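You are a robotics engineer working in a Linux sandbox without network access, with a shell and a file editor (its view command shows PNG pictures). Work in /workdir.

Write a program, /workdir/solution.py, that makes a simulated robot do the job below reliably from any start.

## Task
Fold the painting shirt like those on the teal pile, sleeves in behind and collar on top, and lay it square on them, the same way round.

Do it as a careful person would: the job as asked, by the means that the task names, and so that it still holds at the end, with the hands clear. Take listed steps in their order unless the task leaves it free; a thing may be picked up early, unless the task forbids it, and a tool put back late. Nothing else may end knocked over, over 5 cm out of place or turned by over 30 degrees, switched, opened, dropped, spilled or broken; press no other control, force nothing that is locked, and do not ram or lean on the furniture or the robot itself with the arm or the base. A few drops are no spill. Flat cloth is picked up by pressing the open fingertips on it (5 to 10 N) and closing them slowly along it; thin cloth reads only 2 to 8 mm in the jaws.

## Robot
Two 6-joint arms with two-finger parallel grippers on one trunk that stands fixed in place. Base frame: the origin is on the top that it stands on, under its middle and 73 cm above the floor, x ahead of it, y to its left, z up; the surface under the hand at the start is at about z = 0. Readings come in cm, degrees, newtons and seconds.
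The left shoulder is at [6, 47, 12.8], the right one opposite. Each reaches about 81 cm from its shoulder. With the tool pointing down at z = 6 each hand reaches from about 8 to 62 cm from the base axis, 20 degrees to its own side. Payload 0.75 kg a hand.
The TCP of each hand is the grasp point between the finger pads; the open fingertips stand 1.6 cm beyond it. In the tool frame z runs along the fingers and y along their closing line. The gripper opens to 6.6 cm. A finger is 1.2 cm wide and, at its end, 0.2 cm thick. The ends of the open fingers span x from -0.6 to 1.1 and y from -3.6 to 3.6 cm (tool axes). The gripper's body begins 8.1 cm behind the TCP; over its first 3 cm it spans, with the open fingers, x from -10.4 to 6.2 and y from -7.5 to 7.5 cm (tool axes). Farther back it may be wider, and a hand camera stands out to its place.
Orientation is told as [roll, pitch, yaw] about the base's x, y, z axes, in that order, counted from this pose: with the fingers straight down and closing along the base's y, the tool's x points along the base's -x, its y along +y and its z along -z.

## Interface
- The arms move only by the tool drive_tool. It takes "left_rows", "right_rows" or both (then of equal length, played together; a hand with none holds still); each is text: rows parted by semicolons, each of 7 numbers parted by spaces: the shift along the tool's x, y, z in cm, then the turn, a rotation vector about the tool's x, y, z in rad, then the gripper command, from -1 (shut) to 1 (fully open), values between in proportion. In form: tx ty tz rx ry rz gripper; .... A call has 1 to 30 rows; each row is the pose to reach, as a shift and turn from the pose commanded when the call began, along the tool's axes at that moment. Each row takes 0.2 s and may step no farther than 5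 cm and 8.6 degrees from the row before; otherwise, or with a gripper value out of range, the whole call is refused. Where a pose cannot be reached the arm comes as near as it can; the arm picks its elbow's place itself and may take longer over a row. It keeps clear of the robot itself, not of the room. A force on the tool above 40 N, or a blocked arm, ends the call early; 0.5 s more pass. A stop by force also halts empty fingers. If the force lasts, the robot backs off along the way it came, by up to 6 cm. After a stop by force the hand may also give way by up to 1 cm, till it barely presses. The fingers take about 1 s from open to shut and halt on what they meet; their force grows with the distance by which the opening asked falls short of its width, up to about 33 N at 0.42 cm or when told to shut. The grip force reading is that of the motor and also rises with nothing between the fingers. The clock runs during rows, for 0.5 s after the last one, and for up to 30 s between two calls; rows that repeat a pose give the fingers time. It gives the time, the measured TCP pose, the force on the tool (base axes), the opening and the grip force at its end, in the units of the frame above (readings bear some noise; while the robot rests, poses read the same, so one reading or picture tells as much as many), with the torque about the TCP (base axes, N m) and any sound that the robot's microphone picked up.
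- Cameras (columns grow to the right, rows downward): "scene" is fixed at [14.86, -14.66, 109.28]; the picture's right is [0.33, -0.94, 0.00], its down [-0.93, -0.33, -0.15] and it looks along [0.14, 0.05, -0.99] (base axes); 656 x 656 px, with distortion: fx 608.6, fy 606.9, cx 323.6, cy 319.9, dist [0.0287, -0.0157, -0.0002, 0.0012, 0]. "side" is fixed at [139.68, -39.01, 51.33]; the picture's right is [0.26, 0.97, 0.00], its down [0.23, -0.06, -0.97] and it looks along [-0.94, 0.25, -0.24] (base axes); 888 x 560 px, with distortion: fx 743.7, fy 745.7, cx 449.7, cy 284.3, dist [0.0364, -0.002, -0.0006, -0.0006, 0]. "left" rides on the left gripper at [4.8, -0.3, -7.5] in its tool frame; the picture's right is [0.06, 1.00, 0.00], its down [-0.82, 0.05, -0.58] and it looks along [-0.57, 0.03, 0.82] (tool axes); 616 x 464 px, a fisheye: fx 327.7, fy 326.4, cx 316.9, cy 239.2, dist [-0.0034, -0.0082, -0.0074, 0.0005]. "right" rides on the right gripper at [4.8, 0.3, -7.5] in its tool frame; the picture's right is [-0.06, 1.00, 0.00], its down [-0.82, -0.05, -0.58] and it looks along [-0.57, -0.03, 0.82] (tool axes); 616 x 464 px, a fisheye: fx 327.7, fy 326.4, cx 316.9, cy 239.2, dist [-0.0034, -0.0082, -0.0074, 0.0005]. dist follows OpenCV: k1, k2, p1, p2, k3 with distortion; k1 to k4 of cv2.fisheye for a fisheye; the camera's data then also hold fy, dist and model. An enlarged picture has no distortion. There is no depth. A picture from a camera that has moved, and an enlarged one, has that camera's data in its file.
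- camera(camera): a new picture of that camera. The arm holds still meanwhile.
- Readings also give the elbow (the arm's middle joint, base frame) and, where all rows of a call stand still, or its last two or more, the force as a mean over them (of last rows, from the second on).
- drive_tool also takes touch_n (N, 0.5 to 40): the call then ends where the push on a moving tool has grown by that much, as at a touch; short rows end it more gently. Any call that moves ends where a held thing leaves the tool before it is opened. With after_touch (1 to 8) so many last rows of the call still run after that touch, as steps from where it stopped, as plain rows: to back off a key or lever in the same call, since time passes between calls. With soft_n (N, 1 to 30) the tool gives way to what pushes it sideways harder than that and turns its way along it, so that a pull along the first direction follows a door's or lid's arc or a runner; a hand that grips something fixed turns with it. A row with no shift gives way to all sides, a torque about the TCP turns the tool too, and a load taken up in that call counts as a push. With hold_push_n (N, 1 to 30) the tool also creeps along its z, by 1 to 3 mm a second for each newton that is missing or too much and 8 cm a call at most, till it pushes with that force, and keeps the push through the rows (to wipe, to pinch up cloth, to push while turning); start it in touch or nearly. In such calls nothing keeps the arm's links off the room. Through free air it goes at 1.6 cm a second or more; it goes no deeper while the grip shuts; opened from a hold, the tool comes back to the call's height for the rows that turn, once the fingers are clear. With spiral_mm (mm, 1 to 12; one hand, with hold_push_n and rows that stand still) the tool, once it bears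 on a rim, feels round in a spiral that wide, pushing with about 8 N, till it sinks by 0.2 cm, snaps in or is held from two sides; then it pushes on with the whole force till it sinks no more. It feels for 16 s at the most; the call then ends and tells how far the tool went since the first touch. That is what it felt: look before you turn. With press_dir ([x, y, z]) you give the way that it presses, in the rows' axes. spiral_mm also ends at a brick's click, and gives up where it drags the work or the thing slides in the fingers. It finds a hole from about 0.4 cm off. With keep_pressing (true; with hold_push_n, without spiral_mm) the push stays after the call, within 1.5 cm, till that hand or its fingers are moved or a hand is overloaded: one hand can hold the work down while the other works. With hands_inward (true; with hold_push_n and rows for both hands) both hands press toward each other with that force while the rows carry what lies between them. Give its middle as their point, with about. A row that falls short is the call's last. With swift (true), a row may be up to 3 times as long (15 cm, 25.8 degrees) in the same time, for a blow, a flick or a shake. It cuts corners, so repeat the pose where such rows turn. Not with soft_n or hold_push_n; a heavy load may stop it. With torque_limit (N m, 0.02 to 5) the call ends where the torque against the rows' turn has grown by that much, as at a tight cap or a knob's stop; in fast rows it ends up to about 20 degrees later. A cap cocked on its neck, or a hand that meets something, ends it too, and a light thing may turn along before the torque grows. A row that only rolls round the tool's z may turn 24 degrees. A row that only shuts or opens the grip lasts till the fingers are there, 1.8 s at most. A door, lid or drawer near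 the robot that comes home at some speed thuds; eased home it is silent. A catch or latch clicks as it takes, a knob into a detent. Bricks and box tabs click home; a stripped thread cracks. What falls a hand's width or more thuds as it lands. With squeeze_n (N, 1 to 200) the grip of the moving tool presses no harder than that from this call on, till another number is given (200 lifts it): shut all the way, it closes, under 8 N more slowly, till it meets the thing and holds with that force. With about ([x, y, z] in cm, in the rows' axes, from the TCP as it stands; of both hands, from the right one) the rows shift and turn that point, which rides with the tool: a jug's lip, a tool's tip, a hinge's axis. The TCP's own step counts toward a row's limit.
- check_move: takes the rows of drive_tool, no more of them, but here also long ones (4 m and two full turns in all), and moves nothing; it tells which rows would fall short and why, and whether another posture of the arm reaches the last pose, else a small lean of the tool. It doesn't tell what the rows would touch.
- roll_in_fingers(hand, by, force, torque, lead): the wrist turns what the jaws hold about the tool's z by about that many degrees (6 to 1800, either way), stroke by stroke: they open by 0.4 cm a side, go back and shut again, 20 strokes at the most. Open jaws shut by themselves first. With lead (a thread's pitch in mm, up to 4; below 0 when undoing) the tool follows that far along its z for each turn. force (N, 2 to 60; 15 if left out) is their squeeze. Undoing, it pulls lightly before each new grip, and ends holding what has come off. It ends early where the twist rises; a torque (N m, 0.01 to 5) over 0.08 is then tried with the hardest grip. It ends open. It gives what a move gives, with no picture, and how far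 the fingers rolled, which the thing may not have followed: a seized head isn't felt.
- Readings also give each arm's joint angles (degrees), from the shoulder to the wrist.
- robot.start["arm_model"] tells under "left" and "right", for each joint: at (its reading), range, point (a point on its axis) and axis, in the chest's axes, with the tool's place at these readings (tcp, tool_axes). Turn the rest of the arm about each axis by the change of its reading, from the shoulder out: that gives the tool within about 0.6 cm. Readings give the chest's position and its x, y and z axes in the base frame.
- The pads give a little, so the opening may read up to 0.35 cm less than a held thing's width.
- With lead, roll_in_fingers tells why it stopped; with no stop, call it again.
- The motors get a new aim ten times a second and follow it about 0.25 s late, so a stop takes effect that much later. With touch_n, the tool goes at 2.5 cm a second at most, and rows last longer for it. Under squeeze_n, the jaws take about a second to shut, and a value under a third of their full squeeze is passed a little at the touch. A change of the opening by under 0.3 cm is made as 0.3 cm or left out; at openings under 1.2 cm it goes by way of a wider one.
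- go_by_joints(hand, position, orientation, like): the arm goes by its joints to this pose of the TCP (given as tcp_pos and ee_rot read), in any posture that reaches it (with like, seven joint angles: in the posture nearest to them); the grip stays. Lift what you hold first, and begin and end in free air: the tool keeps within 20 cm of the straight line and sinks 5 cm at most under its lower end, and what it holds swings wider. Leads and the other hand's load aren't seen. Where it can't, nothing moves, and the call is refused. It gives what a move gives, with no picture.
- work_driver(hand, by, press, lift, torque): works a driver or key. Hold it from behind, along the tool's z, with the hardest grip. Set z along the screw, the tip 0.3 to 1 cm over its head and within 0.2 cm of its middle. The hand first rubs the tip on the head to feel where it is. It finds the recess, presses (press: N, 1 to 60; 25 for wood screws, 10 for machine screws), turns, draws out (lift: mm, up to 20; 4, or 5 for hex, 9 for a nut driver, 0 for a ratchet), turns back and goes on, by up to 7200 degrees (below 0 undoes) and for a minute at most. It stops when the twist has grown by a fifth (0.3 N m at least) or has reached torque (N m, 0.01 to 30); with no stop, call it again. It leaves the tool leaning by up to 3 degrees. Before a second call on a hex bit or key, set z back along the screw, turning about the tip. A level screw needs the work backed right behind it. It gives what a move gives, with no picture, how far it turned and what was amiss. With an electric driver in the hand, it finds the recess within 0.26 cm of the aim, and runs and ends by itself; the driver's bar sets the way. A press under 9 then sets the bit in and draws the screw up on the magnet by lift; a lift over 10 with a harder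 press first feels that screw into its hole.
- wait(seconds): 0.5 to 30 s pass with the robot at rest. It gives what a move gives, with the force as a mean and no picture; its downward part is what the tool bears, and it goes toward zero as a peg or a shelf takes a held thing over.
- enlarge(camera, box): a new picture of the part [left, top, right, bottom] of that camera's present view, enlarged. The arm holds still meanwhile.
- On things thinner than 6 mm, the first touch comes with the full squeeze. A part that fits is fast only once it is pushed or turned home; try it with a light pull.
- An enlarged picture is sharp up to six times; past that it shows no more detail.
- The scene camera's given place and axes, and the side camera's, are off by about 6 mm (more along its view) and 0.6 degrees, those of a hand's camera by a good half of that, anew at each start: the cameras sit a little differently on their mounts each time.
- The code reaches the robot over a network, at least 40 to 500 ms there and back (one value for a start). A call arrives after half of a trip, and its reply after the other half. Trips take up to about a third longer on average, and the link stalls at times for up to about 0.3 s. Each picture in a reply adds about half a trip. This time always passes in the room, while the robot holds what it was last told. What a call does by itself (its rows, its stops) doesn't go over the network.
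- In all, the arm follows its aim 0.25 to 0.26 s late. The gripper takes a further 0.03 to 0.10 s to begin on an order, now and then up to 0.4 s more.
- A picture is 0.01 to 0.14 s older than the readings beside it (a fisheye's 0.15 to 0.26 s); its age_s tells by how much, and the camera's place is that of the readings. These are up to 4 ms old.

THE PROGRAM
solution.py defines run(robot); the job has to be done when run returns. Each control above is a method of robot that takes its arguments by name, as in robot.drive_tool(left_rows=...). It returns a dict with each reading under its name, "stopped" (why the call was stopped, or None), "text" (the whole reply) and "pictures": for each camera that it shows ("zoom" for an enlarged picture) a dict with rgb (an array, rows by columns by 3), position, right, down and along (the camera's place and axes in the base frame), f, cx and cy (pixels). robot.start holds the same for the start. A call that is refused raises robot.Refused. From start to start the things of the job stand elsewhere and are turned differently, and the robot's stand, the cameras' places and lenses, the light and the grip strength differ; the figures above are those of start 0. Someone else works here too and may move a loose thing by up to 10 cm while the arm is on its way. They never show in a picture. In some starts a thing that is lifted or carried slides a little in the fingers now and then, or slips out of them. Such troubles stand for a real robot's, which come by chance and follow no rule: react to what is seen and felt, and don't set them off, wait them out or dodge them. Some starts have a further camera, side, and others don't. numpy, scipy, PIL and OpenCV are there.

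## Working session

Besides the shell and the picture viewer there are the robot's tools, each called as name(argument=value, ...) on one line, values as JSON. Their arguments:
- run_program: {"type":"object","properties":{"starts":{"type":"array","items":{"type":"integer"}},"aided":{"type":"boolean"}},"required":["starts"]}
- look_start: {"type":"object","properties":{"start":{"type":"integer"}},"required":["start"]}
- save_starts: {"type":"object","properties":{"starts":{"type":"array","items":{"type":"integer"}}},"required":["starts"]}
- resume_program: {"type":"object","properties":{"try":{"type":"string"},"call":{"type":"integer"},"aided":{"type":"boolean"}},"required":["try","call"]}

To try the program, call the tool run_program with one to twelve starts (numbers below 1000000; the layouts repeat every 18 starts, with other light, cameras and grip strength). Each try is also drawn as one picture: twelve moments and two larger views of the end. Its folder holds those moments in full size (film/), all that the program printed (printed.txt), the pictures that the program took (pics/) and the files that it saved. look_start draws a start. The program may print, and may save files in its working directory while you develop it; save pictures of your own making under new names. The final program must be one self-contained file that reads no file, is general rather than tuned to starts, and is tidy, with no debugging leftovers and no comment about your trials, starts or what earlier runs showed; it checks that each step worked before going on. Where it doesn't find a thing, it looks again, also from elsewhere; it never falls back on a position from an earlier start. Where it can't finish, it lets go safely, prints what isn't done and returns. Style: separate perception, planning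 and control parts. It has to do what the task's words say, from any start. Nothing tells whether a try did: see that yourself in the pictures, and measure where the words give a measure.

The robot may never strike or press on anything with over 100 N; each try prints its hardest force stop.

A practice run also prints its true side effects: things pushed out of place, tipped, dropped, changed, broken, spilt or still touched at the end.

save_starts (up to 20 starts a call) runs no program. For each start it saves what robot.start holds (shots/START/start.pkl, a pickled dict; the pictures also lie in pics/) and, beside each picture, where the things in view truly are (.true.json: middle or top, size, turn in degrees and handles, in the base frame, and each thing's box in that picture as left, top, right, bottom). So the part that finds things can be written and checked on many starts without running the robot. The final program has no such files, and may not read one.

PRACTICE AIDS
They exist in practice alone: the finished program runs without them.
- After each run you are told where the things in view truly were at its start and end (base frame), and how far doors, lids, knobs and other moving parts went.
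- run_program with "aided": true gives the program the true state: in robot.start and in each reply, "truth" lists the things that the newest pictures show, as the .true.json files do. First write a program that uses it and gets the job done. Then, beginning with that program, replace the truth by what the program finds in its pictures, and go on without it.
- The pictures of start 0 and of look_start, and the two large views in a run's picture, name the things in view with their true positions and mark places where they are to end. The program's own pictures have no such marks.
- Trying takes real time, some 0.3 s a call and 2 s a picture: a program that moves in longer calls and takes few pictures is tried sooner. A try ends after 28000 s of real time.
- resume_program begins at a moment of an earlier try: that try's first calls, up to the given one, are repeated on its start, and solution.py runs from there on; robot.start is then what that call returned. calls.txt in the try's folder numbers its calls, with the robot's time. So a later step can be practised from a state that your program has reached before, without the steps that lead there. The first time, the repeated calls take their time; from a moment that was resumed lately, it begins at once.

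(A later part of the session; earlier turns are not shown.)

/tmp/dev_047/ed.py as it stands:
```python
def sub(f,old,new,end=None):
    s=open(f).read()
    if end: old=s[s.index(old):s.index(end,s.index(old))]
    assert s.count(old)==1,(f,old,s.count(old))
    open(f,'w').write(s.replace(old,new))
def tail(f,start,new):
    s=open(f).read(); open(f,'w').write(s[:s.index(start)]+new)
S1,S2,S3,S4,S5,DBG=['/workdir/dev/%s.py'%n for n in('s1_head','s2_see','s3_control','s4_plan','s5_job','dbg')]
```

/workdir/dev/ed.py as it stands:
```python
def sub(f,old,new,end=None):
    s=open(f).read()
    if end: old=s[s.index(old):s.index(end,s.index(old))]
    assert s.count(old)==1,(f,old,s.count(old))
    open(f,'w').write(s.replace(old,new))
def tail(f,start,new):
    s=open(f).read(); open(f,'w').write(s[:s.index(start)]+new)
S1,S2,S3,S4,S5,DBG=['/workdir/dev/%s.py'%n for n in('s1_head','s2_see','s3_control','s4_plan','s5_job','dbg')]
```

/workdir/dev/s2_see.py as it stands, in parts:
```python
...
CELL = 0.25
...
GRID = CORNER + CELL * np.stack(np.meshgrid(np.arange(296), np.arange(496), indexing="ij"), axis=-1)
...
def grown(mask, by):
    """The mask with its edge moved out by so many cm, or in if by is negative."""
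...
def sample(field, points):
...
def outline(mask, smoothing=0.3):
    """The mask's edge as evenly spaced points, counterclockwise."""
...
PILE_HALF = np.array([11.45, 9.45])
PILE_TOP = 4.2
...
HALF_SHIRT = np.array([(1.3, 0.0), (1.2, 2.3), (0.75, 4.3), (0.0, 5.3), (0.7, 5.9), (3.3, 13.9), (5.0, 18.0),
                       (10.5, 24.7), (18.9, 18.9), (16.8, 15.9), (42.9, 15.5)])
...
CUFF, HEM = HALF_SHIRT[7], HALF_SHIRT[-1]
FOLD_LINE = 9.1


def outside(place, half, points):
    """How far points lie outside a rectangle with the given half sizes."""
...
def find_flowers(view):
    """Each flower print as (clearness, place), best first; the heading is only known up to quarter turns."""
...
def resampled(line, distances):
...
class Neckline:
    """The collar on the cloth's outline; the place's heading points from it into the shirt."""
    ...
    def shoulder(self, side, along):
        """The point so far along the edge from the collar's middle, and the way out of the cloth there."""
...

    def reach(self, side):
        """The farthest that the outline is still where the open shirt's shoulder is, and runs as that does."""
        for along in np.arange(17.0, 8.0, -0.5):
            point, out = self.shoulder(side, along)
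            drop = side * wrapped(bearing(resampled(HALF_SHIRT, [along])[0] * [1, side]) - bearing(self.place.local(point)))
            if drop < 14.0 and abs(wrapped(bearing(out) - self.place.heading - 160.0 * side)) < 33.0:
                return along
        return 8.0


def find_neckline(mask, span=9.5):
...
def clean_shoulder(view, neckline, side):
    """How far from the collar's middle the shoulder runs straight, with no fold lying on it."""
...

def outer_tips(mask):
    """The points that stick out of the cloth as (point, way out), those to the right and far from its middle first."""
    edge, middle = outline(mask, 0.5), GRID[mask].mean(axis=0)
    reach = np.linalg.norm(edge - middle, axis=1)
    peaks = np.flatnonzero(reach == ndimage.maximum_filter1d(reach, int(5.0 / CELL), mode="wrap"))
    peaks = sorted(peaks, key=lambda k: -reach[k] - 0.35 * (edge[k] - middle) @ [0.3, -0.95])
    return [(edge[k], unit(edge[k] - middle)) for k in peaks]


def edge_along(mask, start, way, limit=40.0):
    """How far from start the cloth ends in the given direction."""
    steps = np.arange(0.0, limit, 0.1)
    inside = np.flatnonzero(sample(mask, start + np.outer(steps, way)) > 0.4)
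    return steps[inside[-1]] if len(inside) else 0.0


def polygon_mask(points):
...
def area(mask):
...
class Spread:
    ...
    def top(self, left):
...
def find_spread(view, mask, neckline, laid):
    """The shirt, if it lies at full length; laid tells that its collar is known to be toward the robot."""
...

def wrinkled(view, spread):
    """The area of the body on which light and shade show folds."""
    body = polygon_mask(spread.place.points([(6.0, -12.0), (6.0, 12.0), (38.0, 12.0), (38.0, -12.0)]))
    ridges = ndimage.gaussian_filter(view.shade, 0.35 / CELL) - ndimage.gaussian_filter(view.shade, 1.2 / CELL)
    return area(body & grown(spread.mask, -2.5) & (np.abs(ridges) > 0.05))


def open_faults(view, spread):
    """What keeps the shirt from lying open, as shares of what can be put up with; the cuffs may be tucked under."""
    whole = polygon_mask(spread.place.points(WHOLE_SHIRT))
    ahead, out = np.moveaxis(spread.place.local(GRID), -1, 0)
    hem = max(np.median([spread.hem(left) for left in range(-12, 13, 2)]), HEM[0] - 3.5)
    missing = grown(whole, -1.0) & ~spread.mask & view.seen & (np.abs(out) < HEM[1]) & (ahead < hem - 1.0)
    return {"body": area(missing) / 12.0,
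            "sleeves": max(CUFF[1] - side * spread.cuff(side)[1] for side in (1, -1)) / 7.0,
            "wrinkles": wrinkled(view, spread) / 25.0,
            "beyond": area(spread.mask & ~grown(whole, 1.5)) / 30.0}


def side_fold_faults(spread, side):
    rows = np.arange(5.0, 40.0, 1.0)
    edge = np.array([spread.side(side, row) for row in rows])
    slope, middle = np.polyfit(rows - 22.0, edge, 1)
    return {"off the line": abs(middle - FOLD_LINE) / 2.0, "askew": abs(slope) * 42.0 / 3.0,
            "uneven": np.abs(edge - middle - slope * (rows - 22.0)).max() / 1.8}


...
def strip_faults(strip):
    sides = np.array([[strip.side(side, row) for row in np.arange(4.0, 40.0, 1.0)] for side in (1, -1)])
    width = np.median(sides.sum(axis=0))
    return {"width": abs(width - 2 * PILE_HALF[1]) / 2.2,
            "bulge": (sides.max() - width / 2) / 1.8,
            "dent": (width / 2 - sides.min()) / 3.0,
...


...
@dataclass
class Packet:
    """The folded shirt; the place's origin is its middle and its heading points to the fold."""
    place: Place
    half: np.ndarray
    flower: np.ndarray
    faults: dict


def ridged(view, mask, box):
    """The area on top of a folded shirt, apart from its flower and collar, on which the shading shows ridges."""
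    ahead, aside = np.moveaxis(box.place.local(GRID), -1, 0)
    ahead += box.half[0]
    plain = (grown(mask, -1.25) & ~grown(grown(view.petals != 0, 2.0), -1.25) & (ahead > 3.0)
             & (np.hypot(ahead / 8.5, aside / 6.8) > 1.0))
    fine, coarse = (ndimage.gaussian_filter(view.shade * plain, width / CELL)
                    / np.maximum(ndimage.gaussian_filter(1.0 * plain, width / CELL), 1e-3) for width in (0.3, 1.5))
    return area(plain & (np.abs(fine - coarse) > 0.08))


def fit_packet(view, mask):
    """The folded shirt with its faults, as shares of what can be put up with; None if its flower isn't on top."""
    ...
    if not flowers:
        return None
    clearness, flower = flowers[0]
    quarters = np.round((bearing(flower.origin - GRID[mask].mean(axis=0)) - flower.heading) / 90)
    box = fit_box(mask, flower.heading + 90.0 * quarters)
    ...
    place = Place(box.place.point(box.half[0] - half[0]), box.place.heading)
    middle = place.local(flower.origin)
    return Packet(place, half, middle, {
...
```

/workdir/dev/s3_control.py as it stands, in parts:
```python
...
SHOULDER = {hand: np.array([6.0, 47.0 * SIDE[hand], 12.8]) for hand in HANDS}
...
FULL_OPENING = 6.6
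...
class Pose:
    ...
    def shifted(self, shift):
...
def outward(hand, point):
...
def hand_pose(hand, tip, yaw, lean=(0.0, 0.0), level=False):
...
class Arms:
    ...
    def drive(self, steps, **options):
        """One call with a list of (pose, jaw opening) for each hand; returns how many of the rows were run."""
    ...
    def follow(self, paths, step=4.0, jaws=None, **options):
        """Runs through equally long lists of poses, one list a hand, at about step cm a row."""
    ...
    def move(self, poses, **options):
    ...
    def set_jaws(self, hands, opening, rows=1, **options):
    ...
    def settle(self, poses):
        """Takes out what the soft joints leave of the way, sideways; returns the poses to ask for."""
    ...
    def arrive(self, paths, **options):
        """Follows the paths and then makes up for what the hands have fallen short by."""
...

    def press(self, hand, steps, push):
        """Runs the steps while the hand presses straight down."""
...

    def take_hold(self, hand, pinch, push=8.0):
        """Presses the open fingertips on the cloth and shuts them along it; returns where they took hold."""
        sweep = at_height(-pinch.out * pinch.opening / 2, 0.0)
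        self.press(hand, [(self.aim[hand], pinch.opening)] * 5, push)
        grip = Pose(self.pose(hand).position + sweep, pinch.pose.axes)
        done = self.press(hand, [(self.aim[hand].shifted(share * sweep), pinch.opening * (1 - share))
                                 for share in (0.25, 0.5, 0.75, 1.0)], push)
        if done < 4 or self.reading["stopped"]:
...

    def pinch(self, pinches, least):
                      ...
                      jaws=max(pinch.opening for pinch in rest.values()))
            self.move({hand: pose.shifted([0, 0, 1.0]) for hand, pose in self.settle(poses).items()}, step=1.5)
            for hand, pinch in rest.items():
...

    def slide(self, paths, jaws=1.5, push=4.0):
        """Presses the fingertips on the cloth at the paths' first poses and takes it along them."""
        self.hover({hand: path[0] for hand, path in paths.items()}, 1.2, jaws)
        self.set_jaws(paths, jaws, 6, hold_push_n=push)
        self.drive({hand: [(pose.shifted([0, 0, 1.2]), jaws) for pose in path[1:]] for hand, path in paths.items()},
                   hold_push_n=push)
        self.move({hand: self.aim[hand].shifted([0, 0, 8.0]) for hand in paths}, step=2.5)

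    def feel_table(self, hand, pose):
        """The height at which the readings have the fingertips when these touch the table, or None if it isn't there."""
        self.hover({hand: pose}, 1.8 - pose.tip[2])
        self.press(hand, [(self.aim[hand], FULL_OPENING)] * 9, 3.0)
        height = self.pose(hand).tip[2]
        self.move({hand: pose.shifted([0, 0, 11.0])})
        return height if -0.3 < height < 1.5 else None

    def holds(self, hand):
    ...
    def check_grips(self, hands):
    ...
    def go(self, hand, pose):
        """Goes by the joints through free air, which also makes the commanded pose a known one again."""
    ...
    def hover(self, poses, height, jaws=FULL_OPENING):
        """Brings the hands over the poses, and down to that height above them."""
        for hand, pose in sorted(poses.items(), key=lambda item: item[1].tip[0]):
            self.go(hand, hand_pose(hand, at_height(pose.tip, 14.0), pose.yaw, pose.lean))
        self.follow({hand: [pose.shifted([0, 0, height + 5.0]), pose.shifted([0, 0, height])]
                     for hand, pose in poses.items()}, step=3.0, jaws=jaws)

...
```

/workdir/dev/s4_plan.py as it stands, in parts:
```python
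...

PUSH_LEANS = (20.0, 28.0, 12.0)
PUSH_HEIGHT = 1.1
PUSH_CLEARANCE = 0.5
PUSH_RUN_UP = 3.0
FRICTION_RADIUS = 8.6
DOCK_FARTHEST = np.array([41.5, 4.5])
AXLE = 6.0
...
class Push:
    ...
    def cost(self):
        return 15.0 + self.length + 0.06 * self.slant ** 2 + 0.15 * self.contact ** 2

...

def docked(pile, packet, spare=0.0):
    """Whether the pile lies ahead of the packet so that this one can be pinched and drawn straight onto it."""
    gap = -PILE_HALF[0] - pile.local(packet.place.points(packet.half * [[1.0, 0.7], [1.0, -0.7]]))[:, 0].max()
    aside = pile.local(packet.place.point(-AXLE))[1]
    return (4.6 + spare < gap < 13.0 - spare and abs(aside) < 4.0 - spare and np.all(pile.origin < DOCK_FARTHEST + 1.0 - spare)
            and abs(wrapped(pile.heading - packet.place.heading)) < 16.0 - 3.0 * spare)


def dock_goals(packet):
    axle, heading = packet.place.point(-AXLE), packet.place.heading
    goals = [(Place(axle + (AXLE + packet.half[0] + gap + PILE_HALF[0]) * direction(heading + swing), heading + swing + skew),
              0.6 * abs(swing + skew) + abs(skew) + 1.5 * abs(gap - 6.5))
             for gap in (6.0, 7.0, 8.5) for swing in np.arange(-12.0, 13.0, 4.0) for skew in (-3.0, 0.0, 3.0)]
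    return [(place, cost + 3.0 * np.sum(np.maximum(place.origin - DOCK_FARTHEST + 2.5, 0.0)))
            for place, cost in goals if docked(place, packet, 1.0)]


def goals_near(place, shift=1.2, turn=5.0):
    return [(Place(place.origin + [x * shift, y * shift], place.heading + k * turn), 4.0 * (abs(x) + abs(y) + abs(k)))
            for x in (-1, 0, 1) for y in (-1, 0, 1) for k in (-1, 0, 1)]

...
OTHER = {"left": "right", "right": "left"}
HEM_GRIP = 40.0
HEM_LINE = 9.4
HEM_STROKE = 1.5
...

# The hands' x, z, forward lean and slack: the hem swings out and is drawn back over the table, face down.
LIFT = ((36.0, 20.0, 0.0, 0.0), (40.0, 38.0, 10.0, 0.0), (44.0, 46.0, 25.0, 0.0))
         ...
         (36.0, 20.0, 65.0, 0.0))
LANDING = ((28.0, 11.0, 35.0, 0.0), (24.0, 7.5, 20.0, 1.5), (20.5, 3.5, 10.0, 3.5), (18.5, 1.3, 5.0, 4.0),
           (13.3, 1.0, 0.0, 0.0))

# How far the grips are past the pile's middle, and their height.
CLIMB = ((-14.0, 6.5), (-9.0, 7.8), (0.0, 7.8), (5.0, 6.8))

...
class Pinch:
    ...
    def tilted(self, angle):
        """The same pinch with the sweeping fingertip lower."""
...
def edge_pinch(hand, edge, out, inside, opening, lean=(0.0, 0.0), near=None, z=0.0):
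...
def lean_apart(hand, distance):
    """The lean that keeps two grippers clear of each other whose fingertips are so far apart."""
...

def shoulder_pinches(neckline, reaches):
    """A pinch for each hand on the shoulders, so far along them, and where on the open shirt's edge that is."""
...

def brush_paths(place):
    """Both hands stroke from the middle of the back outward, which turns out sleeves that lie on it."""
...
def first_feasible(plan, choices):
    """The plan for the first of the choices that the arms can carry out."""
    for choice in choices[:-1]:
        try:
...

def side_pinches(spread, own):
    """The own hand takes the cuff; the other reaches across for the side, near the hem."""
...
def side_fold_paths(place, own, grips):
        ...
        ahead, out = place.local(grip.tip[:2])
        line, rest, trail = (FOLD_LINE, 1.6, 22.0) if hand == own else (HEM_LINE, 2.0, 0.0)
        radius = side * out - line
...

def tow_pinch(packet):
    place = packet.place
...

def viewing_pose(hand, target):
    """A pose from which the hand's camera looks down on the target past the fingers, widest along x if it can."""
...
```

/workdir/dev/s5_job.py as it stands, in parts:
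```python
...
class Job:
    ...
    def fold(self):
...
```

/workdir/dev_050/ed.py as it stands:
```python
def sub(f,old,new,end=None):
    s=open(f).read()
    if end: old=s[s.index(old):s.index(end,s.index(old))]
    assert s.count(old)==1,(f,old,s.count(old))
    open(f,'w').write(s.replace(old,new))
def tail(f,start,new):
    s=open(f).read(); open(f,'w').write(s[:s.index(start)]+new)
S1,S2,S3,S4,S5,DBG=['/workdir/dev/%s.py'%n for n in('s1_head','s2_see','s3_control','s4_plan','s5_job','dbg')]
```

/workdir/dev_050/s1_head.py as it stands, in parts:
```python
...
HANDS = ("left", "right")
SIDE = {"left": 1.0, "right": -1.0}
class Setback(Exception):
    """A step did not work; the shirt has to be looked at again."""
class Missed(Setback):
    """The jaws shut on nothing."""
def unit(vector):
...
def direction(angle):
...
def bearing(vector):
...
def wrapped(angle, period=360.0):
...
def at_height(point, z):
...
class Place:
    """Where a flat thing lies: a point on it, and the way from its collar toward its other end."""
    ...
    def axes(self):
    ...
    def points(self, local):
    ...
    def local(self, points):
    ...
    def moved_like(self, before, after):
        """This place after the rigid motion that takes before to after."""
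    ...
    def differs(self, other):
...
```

View /workdir/dev/m1.png

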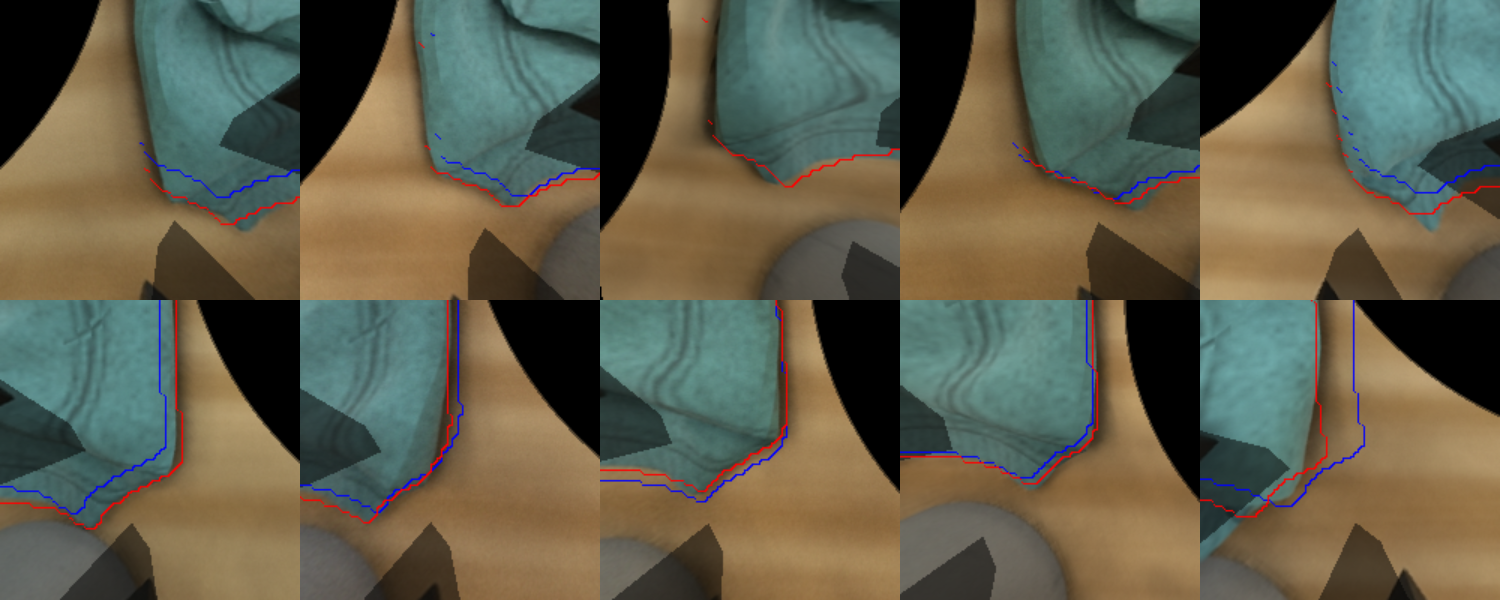

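```bash
cd /workdir && cp -r dev dev_052
cd dev && python3 - <<'E'
from ed import *
# ---------------- perception
sub(S2,"FOLD_LINE = 9.1\n","FOLD_LINE = 9.2\n")
sub(S2,'''    def reach(self, side):
        """The farthest''','''    def reach(self, side):
        """The farthest''')
sub(S2,'''def outer_tips(mask):''','''def outer_tips(mask, way):
    """The points that stick out of the cloth as (point, way out), first those far from its middle and that way."""
    edge, middle = outline(mask, 0.5), GRID[mask].mean(axis=0)
    reach = np.linalg.norm(edge - middle, axis=1)
    peaks = np.flatnonzero(reach == ndimage.maximum_filter1d(reach, int(5.0 / CELL), mode="wrap"))
    peaks = sorted(peaks, key=lambda k: -reach[k] - (edge[k] - middle) @ way)
    return [(edge[k], unit(edge[k] - middle)) for k in peaks]


''',end='def edge_along')
sub(S2,'''def wrinkled(view, spread):''','''def wrinkled(view, spread, first, last):
    """The area of the body, between these distances from the collar, on which light and shade show folds."""
    body = polygon_mask(spread.place.points([(first, -12.0), (first, 12.0), (last, 12.0), (last, -12.0)]))
    ridges = ndimage.gaussian_filter(view.shade, 0.35 / CELL) - ndimage.gaussian_filter(view.shade, 1.2 / CELL)
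    return area(body & grown(spread.mask, -2.5) & (np.abs(ridges) > 0.05))


''',end='def open_faults')
sub(S2,'''            "wrinkles": wrinkled(view, spread) / 25.0,
''','''            "collar": max(wrinkled(view, spread, 4.0, 14.0) / 22.0, spread.top(0.0) / 3.5),
            "wrinkles": wrinkled(view, spread, 14.0, 38.0) / 36.0,
''')
sub(S2,'''"askew": abs(slope) * 42.0 / 3.0,''','''"askew": max(slope / 2.5, -slope / 4.5) * 42.0,''')
sub(S2,'''    return {"width": abs(width - 2 * PILE_HALF[1]) / 2.2,''','''    return {"width": abs(width + 0.4 - 2 * PILE_HALF[1]) / 2.2,''')
sub(S2,'''class Packet:''','''class Packet:
    """The folded shirt; the place's origin is its middle and its heading points to the fold."""
    place: Place
    half: np.ndarray
    flower: Place
    faults: dict

    def moved_to(self, flower):
        """The same packet with its flower there, and turned by less than an eighth."""
        flower = Place(flower.origin, self.flower.heading + wrapped(flower.heading - self.flower.heading, 90.0))
        return Packet(self.place.moved_like(self.flower, flower), self.half, flower, self.faults)

    def off_edges(self, pile):
        """How far its corners are from the pile's edges at the most."""
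        corners = np.array([(1, 1), (1, -1), (-1, 1), (-1, -1)])
        return np.abs(pile.local(self.place.points(corners * self.half)) - corners * PILE_HALF).max()


''',end='def ridged')
sub(S2,'''def fit_packet(view, mask):''','''def flower_on(view, mask):
    """The clearest flower on the cloth as (clearness, place), or None."""
    return next((found for found in find_flowers(view) if sample(mask, [found[1].origin])[0] > 0.5), None)


def fit_packet(view, mask):
    """The folded shirt with its faults, as shares of what can be put up with; None if its flower isn't on top."""
    found = flower_on(view, mask)
    if found is None:
        return None
    clearness, flower = found
''',end='    quarters = np.round')
tail(S2,'''    middle = place.local(flower.origin)''','''    return Packet(place, half, flower, {
        "length": abs(half[0] - PILE_HALF[0]) / 1.2, "width": abs(half[1] - PILE_HALF[1]) / 1.2,
        "sticking out": box.sticking_out / 1.5, "hollow": box.hollow / 3.5,
        "off the middle": abs(place.local(flower.origin)[1]) / 2.0,
        "ridges": ridged(view, mask, box) / 18.0, "creased flower": 0.33 / clearness})


@dataclass
class Sprawl:
    """What can be told of a shirt that has yet to be opened out; spread and neckline may be None."""
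    mask: np.ndarray
    spread: Spread
    neckline: Neckline
    reaches: dict
    face_up: bool
    faults: dict

    @property
    def lengthwise(self):
        """Whether it lies at full length before the robot, collar first."""
        place = self.spread and self.spread.place
        return place is not None and abs(place.heading) < 25.0 and place.origin[0] < 18.0 and abs(place.origin[1]) < 14.0


def survey(view, mask, laid):
    neckline, flower = find_neckline(mask), flower_on(view, mask)
    spread, face_up = find_spread(view, mask, neckline, laid), flower is not None and flower[0] > 0.22
    if spread is not None:
        if neckline.misfit > 0.28 or neckline.place.differs(spread.place)[0] > 6.0:
            neckline = Neckline(spread.place, 0.0, neckline.edge)
        return Sprawl(mask, spread, neckline, {side: neckline.reach(side) for side in (1, -1)}, face_up,
                      open_faults(view, spread))
    packet = fit_packet(view, mask) if face_up and area(mask) < 500.0 else None
    if packet is not None and packet.faults["hollow"] < 1.3 and packet.faults["width"] < 2.0:
        neckline = Neckline(Place(packet.place.point(-packet.half[0]), packet.place.heading), 0.0, neckline.edge)
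        return Sprawl(mask, None, neckline, {1: 8.5, -1: 8.5}, face_up, {})
    if neckline.misfit > 0.3:
        return Sprawl(mask, None, None, {}, face_up, {})
    return Sprawl(mask, None, neckline, {side: clean_shoulder(view, neckline, side) for side in (1, -1)}, face_up, {})
''')
# ---------------- control
sub(S3,'''        self.press(hand, [(self.aim[hand], pinch.opening)] * 5, push)''','''        self.press({hand: [(self.aim[hand], pinch.opening)] * 8}, push)''')
sub(S3,'''        done = self.press(hand, [(self.aim[hand].shifted(share * sweep), pinch.opening * (1 - share))
                                 for share in (0.25, 0.5, 0.75, 1.0)], push)''','''        done = self.press({hand: [(self.aim[hand].shifted(share * sweep), pinch.opening * (1 - share))
                                  for share in (0.25, 0.5, 0.75, 1.0)]}, push)''')
sub(S3,'''    def press(self, hand, steps, push):''','''    def carry(self, paths, **options):
        """Takes cloth along the paths; if a hand loses it, both go back the way they came."""
        paths = {hand: [self.aim[hand]] + path for hand, path in paths.items()}
        try:
            self.arrive({hand: path[1:] for hand, path in paths.items()}, **options)
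            self.check_grips(paths)
        except Setback as setback:
            passed = np.argmin(sum(np.linalg.norm([pose.position - self.aim[hand].position for pose in path], axis=1)
                                   for hand, path in paths.items()))
            self.follow({hand: path[passed:0:-1] + [path[0].shifted([0, 0, 1.0])] for hand, path in paths.items()},
                        **options)
            raise Missed(str(setback)) from setback

    def press(self, steps, push):
        """Runs the steps while the hands press straight down."""
        down = unit(sum(self.aim[hand].axes.T @ [0.0, 0.0, -1.0] for hand in steps))
        return self.drive(steps, hold_push_n=push, press_dir=down.tolist())

''',end='    def take_hold')
sub(S3,"pose.shifted([0, 0, 1.0]) for hand, pose in self.settle(poses).items()}, step=1.5)","pose.shifted([0, 0, 1.8]) for hand, pose in self.settle(poses).items()}, step=1.5)")
sub(S3,'''    def slide(self, paths, jaws=1.5, push=4.0):''','''    def slide(self, paths, jaws=1.5, push=4.0):
        """Presses the fingertips on the cloth at the paths' first poses and takes it along them."""
        self.hover({hand: path[0] for hand, path in paths.items()}, 1.2, jaws)
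        self.set_jaws(paths, jaws, 6, hold_push_n=push)
        self.drive({hand: [(pose.shifted([0, 0, 1.2]), jaws) for pose in path[1:]] for hand, path in paths.items()},
                   hold_push_n=push)
        self.move({hand: self.aim[hand].shifted([0, 0, 8.0]) for hand in paths}, step=2.5)

    def stroke(self, paths, jaws=5.0, push=1.5):
        """Draws the fingertips lightly over the cloth along the paths."""
        self.hover({hand: path[0] for hand, path in paths.items()}, 1.2, jaws)
        self.press({hand: [(self.aim[hand], jaws)] * 6 for hand in paths}, push)
        self.press({hand: [(pose.shifted([0, 0, 1.2]), jaws) for pose in path[1:]] for hand, path in paths.items()}, push)
        self.move({hand: self.aim[hand].shifted([0, 0, 8.0]) for hand in paths}, step=2.5)

''',end='    def feel_table')
sub(S3,"self.press(hand, [(self.aim[hand], FULL_OPENING)] * 9, 3.0)","self.press({hand: [(self.aim[hand], FULL_OPENING)] * 9}, 3.0)")
sub(S3,'''        """Brings the hands over the poses, and down to that height above them."""''','''        """Brings the hands over the poses, well apart at first, and down to that height above them."""
        middle = np.mean([pose.tip for pose in poses.values()], axis=0)
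        for hand, pose in sorted(poses.items(), key=lambda item: item[1].tip[0]):
            aside = np.clip(13.0 - np.linalg.norm(pose.tip - middle), 0.0, 6.0) * (len(poses) - 1) * SIDE[hand]
            self.go(hand, hand_pose(hand, pose.tip + [0.0, aside, 14.0], pose.yaw, pose.lean))
''',end="        self.follow({hand: [pose.shifted([0, 0, height + 5.0])")
# ---------------- planning
sub(S4,"PUSH_LEANS = (20.0, 28.0, 12.0)\nPUSH_HEIGHT = 1.1\nPUSH_CLEARANCE = 0.5","PUSH_LEANS = (20.0, 28.0, 12.0, 6.0)\nPUSH_HEIGHT = 0.8\nPUSH_CLEARANCE = 0.5")
sub(S4,'''        return 15.0 + self.length + 0.06 * self.slant ** 2 + 0.15 * self.contact ** 2''','''        """Pushes on the rounded fold or on the collar end tend to shift the shirts against each other."""
        end = {0: 10.0, 2: 30.0}.get(round((self.way - self.slant) / 90.0) % 4, 0.0)
        return 15.0 + self.length + 0.06 * self.slant ** 2 + 0.15 * self.contact ** 2 + end''')
sub(S4,'''def docked(pile, packet, spare=0.0):''','''def docked(pile, packet, spare=0.0):
    """Whether the pile lies ahead of the packet so that this one can be pinched and drawn onto it."""
    corners = pile.local(packet.place.points(packet.half * [[1.0, 0.7], [1.0, -0.7]]))
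    reach = np.linalg.norm(pile.point(8.8, -6.5) - SHOULDER["right"][:2])
    return (4.2 + spare < -PILE_HALF[0] - corners[:, 0].max() < 16.0 - spare
            and abs(corners[:, 1].mean()) < 5.5 - 2.0 * spare and abs(wrapped(pile.heading - packet.place.heading)) < 20.0
            and pile.origin[0] < DOCK_FARTHEST + 2.0 - spare and reach < 70.0 - 2.0 * spare)


def dock_goals(packet):
    axle, heading = packet.place.point(-AXLE), packet.place.heading
    goals = [(Place(axle + (AXLE + packet.half[0] + gap + PILE_HALF[0]) * direction(heading + swing), heading + swing + skew),
              0.6 * abs(swing + skew + 4.0) + abs(skew + 4.0) + 1.5 * abs(gap - 6.5))
             for gap in (6.0, 7.0, 8.5) for swing in np.arange(-12.0, 13.0, 4.0) for skew in (-7.0, -4.0, 0.0)]
    return [(place, cost + 3.0 * max(place.origin[0] - DOCK_FARTHEST + 2.5, 0.0))
            for place, cost in goals if docked(place, packet, 1.2)]


def goals_near(place, shift=1.5, turn=7.0):
''',end='    return [(Place(place.origin + [x * shift')
sub(S4,"DOCK_FARTHEST = np.array([41.5, 4.5])","DOCK_FARTHEST = 41.5")
sub(S4,"HEM_GRIP = 40.0\n",'''LAY_REACH = 14.0
LAY_SLACK = 1.0
CUFF_LINE = 9.8
HEM_GRIP = 40.0
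HEM_LINE = 10.5
HEM_STROKE = 1.5
HALF_FOLD_LINE = 24.4
COLLAR_SLANT = 25.0
COLLAR_INSIDE = (3.6, 2.8)
COLLAR_ARC = 0.42
COLLAR_WIDEN = 0.3
TOWED = Place(np.array([12.0, -17.5]), 30.0)
TOW_LAG = 12.0
CLIMB_LAG = np.array([1.2, 0.5])

''',end="# The hands' x, z, forward")
sub(S4,"# How far the grips are past the pile's middle, and their height.\nCLIMB = ((-14.0, 6.5),",'''# Where the point between the hands is, and how far they have turned about it.
HALF_TURN = ((35.0, 4.0, 42.0, 50.0), (31.0, 8.0, 34.0, 105.0), (31.0, 5.0, 12.0, 105.0), (31.0, -3.0, 1.5, 105.0))

# How far the grips are past the pile's middle, and their height.
CLIMB = ((-14.0, 6.5),''')
sub(S4,'''def shoulder_pinches(neckline, reaches):''','''def pair_pinches(edges):
    """A pinch for each hand at the two edges (point, way out), the left hand's first."""
    apart = np.linalg.norm(edges[0][0] - edges[1][0]) - 2.0
    return {hand: edge_pinch(hand, point, out, 2.7, 4.6, lean_apart(hand, apart), near=-75.0 * SIDE[hand])
            for hand, (point, out) in zip(HANDS, edges)}


def shoulder_pinches(neckline, reaches):
    """A pinch for each hand on the shoulders, so far along them, and where on the open shirt's edge that is."""
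    reaches = {side: min(along, LAY_REACH) for side, along in reaches.items()}
    sides = sorted(reaches, key=lambda side: -neckline.shoulder(side, reaches[side])[0][1])
    return (pair_pinches([neckline.shoulder(side, reaches[side]) for side in sides]),
            {hand: resampled(HALF_SHIRT, [reaches[side]])[0] - [4.6, 0.5] for hand, side in zip(HANDS, sides)})


def tip_pinches(mask, skip):
    """Pinches of two tips that are far apart, passing over so many of the best pairs, and the hold between them."""
    tips = outer_tips(mask, np.zeros(2))
    pairs = sorted(((left, right) for left in tips for right in tips if left[0][1] > right[0][1] + 14.0),
                   key=lambda pair: -np.linalg.norm(pair[0][0] - pair[1][0]))
    pinches = first_feasible(pair_pinches, [(pair,) for pair in pairs[skip:] + pairs[:skip]])
    half = np.clip(np.linalg.norm(pinches["left"].spot - pinches["right"].spot) / 2, 7.0, 20.0)
    return pinches, {hand: np.array([0.0, half]) for hand in HANDS}


def lay_paths(holds, middle, stages):
    """The stages as poses of the hands that hold the shoulders; a little slack lets the sleeves land outward."""
    apart = holds["left"][1] + holds["right"][1]
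    most = np.clip((apart - 15.0) / 2, 0.0, 4.0 * LAY_SLACK)
    return {hand: [hand_pose(hand, [x + ahead * (z < 15.0), middle + SIDE[hand] * (out - most * slack), z], -90.0 * SIDE[hand],
                             lean_apart(hand, apart - 2 * most * slack) + [lean, 0.0])
                   for x, z, lean, slack in stages]
            for hand, (ahead, out) in holds.items()}


def half_turn_paths(holds):
    """Sets the shoulders down turned so far that each hand will next take the other one."""
    half = (holds["left"][1] + holds["right"][1]) / 2
    return {hand: [hand_pose(hand, at_height([x, y] + SIDE[hand] * half * direction(90.0 - turn), z),
                             -90.0 * SIDE[hand] - turn, -SIDE[hand] * 10.0 * direction(90.0 - turn))
                   for x, y, z, turn in HALF_TURN] for hand in HANDS}


def drag_plan(tip, out, end):
    """The hand, the pinch and the path that drag the cloth by a tip to the given end."""
    def by(hand):
        goal = np.array([end[0], SIDE[hand] * max(SIDE[hand] * end[1], -16.0)])
        if np.linalg.norm(tip - SHOULDER[hand][:2]) > (60.0 if hand == "right" else 68.0):
            raise Setback(f"the {hand} hand can't reach the shirt")
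        pinch, way = edge_pinch(hand, tip, out, 3.0, 5.0), unit(goal - tip)
        yaw = pinch.pose.yaw + np.clip(wrapped(bearing(way) - bearing(out)), -60.0, 60.0)
        side = np.array([goal[0], tip[1] + 0.55 * (goal[1] - tip[1])])
        return hand, pinch, [hand_pose(hand, at_height(pinch.spot, 6.0), pinch.pose.yaw, pinch.pose.lean)] + [
            hand_pose(hand, at_height(point, z), yaw) for point, z in ((side, 7.0), (goal - 2.0 * way, 5.0), (goal, 1.5))]

    return first_feasible(by, [("right",), ("left",)])


def draw_apart_plan(mask, skip):
    """Drags a heap by a tip toward the side with more room, which brings out the shoulders."""
    side = -1.0 if GRID[mask][:, 1].mean() > -8.0 else 1.0
    tips = outer_tips(mask, np.array([0.1, 0.33 * side]))
    return first_feasible(drag_plan, [(tip, out, (28.0, 12.0 if side > 0 else np.clip(tip[1] - 20.0, -32.0, -19.0)))
                                      for tip, out in tips[skip:] + tips[:skip]])


def shift_plan(mask, shift):
    """Drags the cloth by a leading tip so that it moves by about that much."""
    return first_feasible(drag_plan, [(tip, out, np.clip(tip + shift + 4.0 * unit(shift), (17.0, -32.0), (44.0, 22.0)))
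                                      for tip, out in outer_tips(mask, 3.0 * unit(shift))])


def trailing_paths(place):
    """Both hands slide the body away from the collar, which draws out what is tucked under there."""
    return {hand: [hand_pose(hand, at_height(place.point(ahead, SIDE[hand] * 12.5), 0.3), -55.0 * SIDE[hand])
                   for ahead in np.arange(24.0, 33.1, 1.5)] for hand in HANDS}


''',end='def brush_paths')
sub(S4,'''LANDING = ((28.0, 11.0, 35.0, 0.0), (24.0, 7.5, 20.0, 1.5), (20.5, 3.5, 10.0, 3.5), (18.5, 1.3, 5.0, 4.0),''','''LANDING = ((28.0, 11.0, 35.0, 0.0), (24.0, 7.5, 20.0, 0.4), (20.5, 3.5, 10.0, 0.9), (18.5, 1.3, 5.0, 1.0),''')
sub(S4,'''    for choice in choices[:-1]:''','''    for choice in choices:
        try:
            return plan(*choice)
        except Setback:
            continue
    raise Setback("the cloth is out of reach")


''',end='def side_pinches')
sub(S4,"line, rest, trail = (FOLD_LINE, 1.6, 22.0)","line, rest, trail = (CUFF_LINE, 1.6, 22.0)")
sub(S4,'''def tow_pinch(packet):''','''def towed(packet):
    place = packet.place
    return np.all(np.less(Place(place.point(-AXLE), place.heading).differs(TOWED), (7.0, 15.0)))


def tow_pinch(packet):
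    place = packet.place
    return edge_pinch("right", place.point(packet.half[0]), direction(place.heading), 2.6, 5.0,
                      near=wrapped(place.heading - 280.0) + 30.0).tilted(5.0)


def tow_path(packet, grip):
    """Takes the packet by its fold, like a cart by its shaft, round to the place behind the dock."""
    place, heading = packet.place, wrapped(packet.place.heading - 280.0) + 280.0
    start = place.point(-AXLE)
    corner = place.point(-AXLE + np.clip(start[0] - 31.0, 0.0, 16.0))
    course = heading + wrapped(bearing(TOWED.origin - corner) - heading, 180.0)
    if np.linalg.norm(TOWED.origin - corner) < 5.0:
        course = heading
    final = TOWED.heading + 360.0 + np.clip(0.3 * (TOWED.heading + 360.0 - course), -TOW_LAG, TOW_LAG)
    shaft = place.local(grip.tip[:2]) + [AXLE, 0.0]
    stops = [(start, heading)]
    for axle, first, last in ((corner, heading, course), (TOWED.origin, course, final)):
        stops += [(axle, way) for way in np.linspace(first, last, 2 + int(abs(last - first) / 10))]
    return [hand_pose("right", at_height(Place(axle, way).points(shaft), 1.8), grip.yaw + way - heading)
            for axle, way in stops], direction(final)


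def surface(pile, point):
    """How high the table or the pile is under the point."""
    return PILE_TOP * np.clip(1.0 - outside(pile, PILE_HALF, point) / 4.0, 0.0, 1.0)


def corner_pinches(packet, pile):
    """Pinches near both ends of the fold; the left jaws close askew, so that their wrist can lean away from the robot."""
    place, pinches = packet.place, {}
    for hand, way, lean in (("left", np.clip(12.0, place.heading - 25.0, place.heading), 20.0), ("right", place.heading, -28.0)):
        edge = place.point(packet.half[0], SIDE[hand] * (packet.half[1] - 2.8))
        pinches[hand] = edge_pinch(hand, edge, direction(way), 2.6, 5.0, lean * direction(way - 90.0) - 7.0 * direction(way),
                                   near=way - 90.0, z=surface(pile, edge))
    return pinches


def climb_paths(packet, grips, pile):
    """Up over the pile's collar end and along it, till the packet's middle is over the pile's."""
    reached = max(pile.local(grip.tip[:2])[0] for grip in grips.values())
    paths = {}
    for hand, grip in grips.items():
        ahead, aside = packet.place.local(grip.tip[:2]) + CLIMB_LAG
        yaw = grip.yaw + wrapped(pile.heading - packet.place.heading)
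        stages = [stage for stage in CLIMB if stage[0] > reached + 1.0] + [(ahead, PILE_TOP + 1.3)]
        paths[hand] = [hand_pose(hand, grip.tip + [0.0, 0.0, 1.8], grip.yaw, grip.lean)] + [
            hand_pose(hand, at_height(pile.point(past, aside), z), yaw, [0.0, -20.0 * SIDE[hand]] @ pile.axes)
            for past, z in stages]
    return paths


''',end='def viewing_pose')
E
grep -n "CORNER_LEAN\|lengthwise" s4_plan.py
```

```text
(no output)
```

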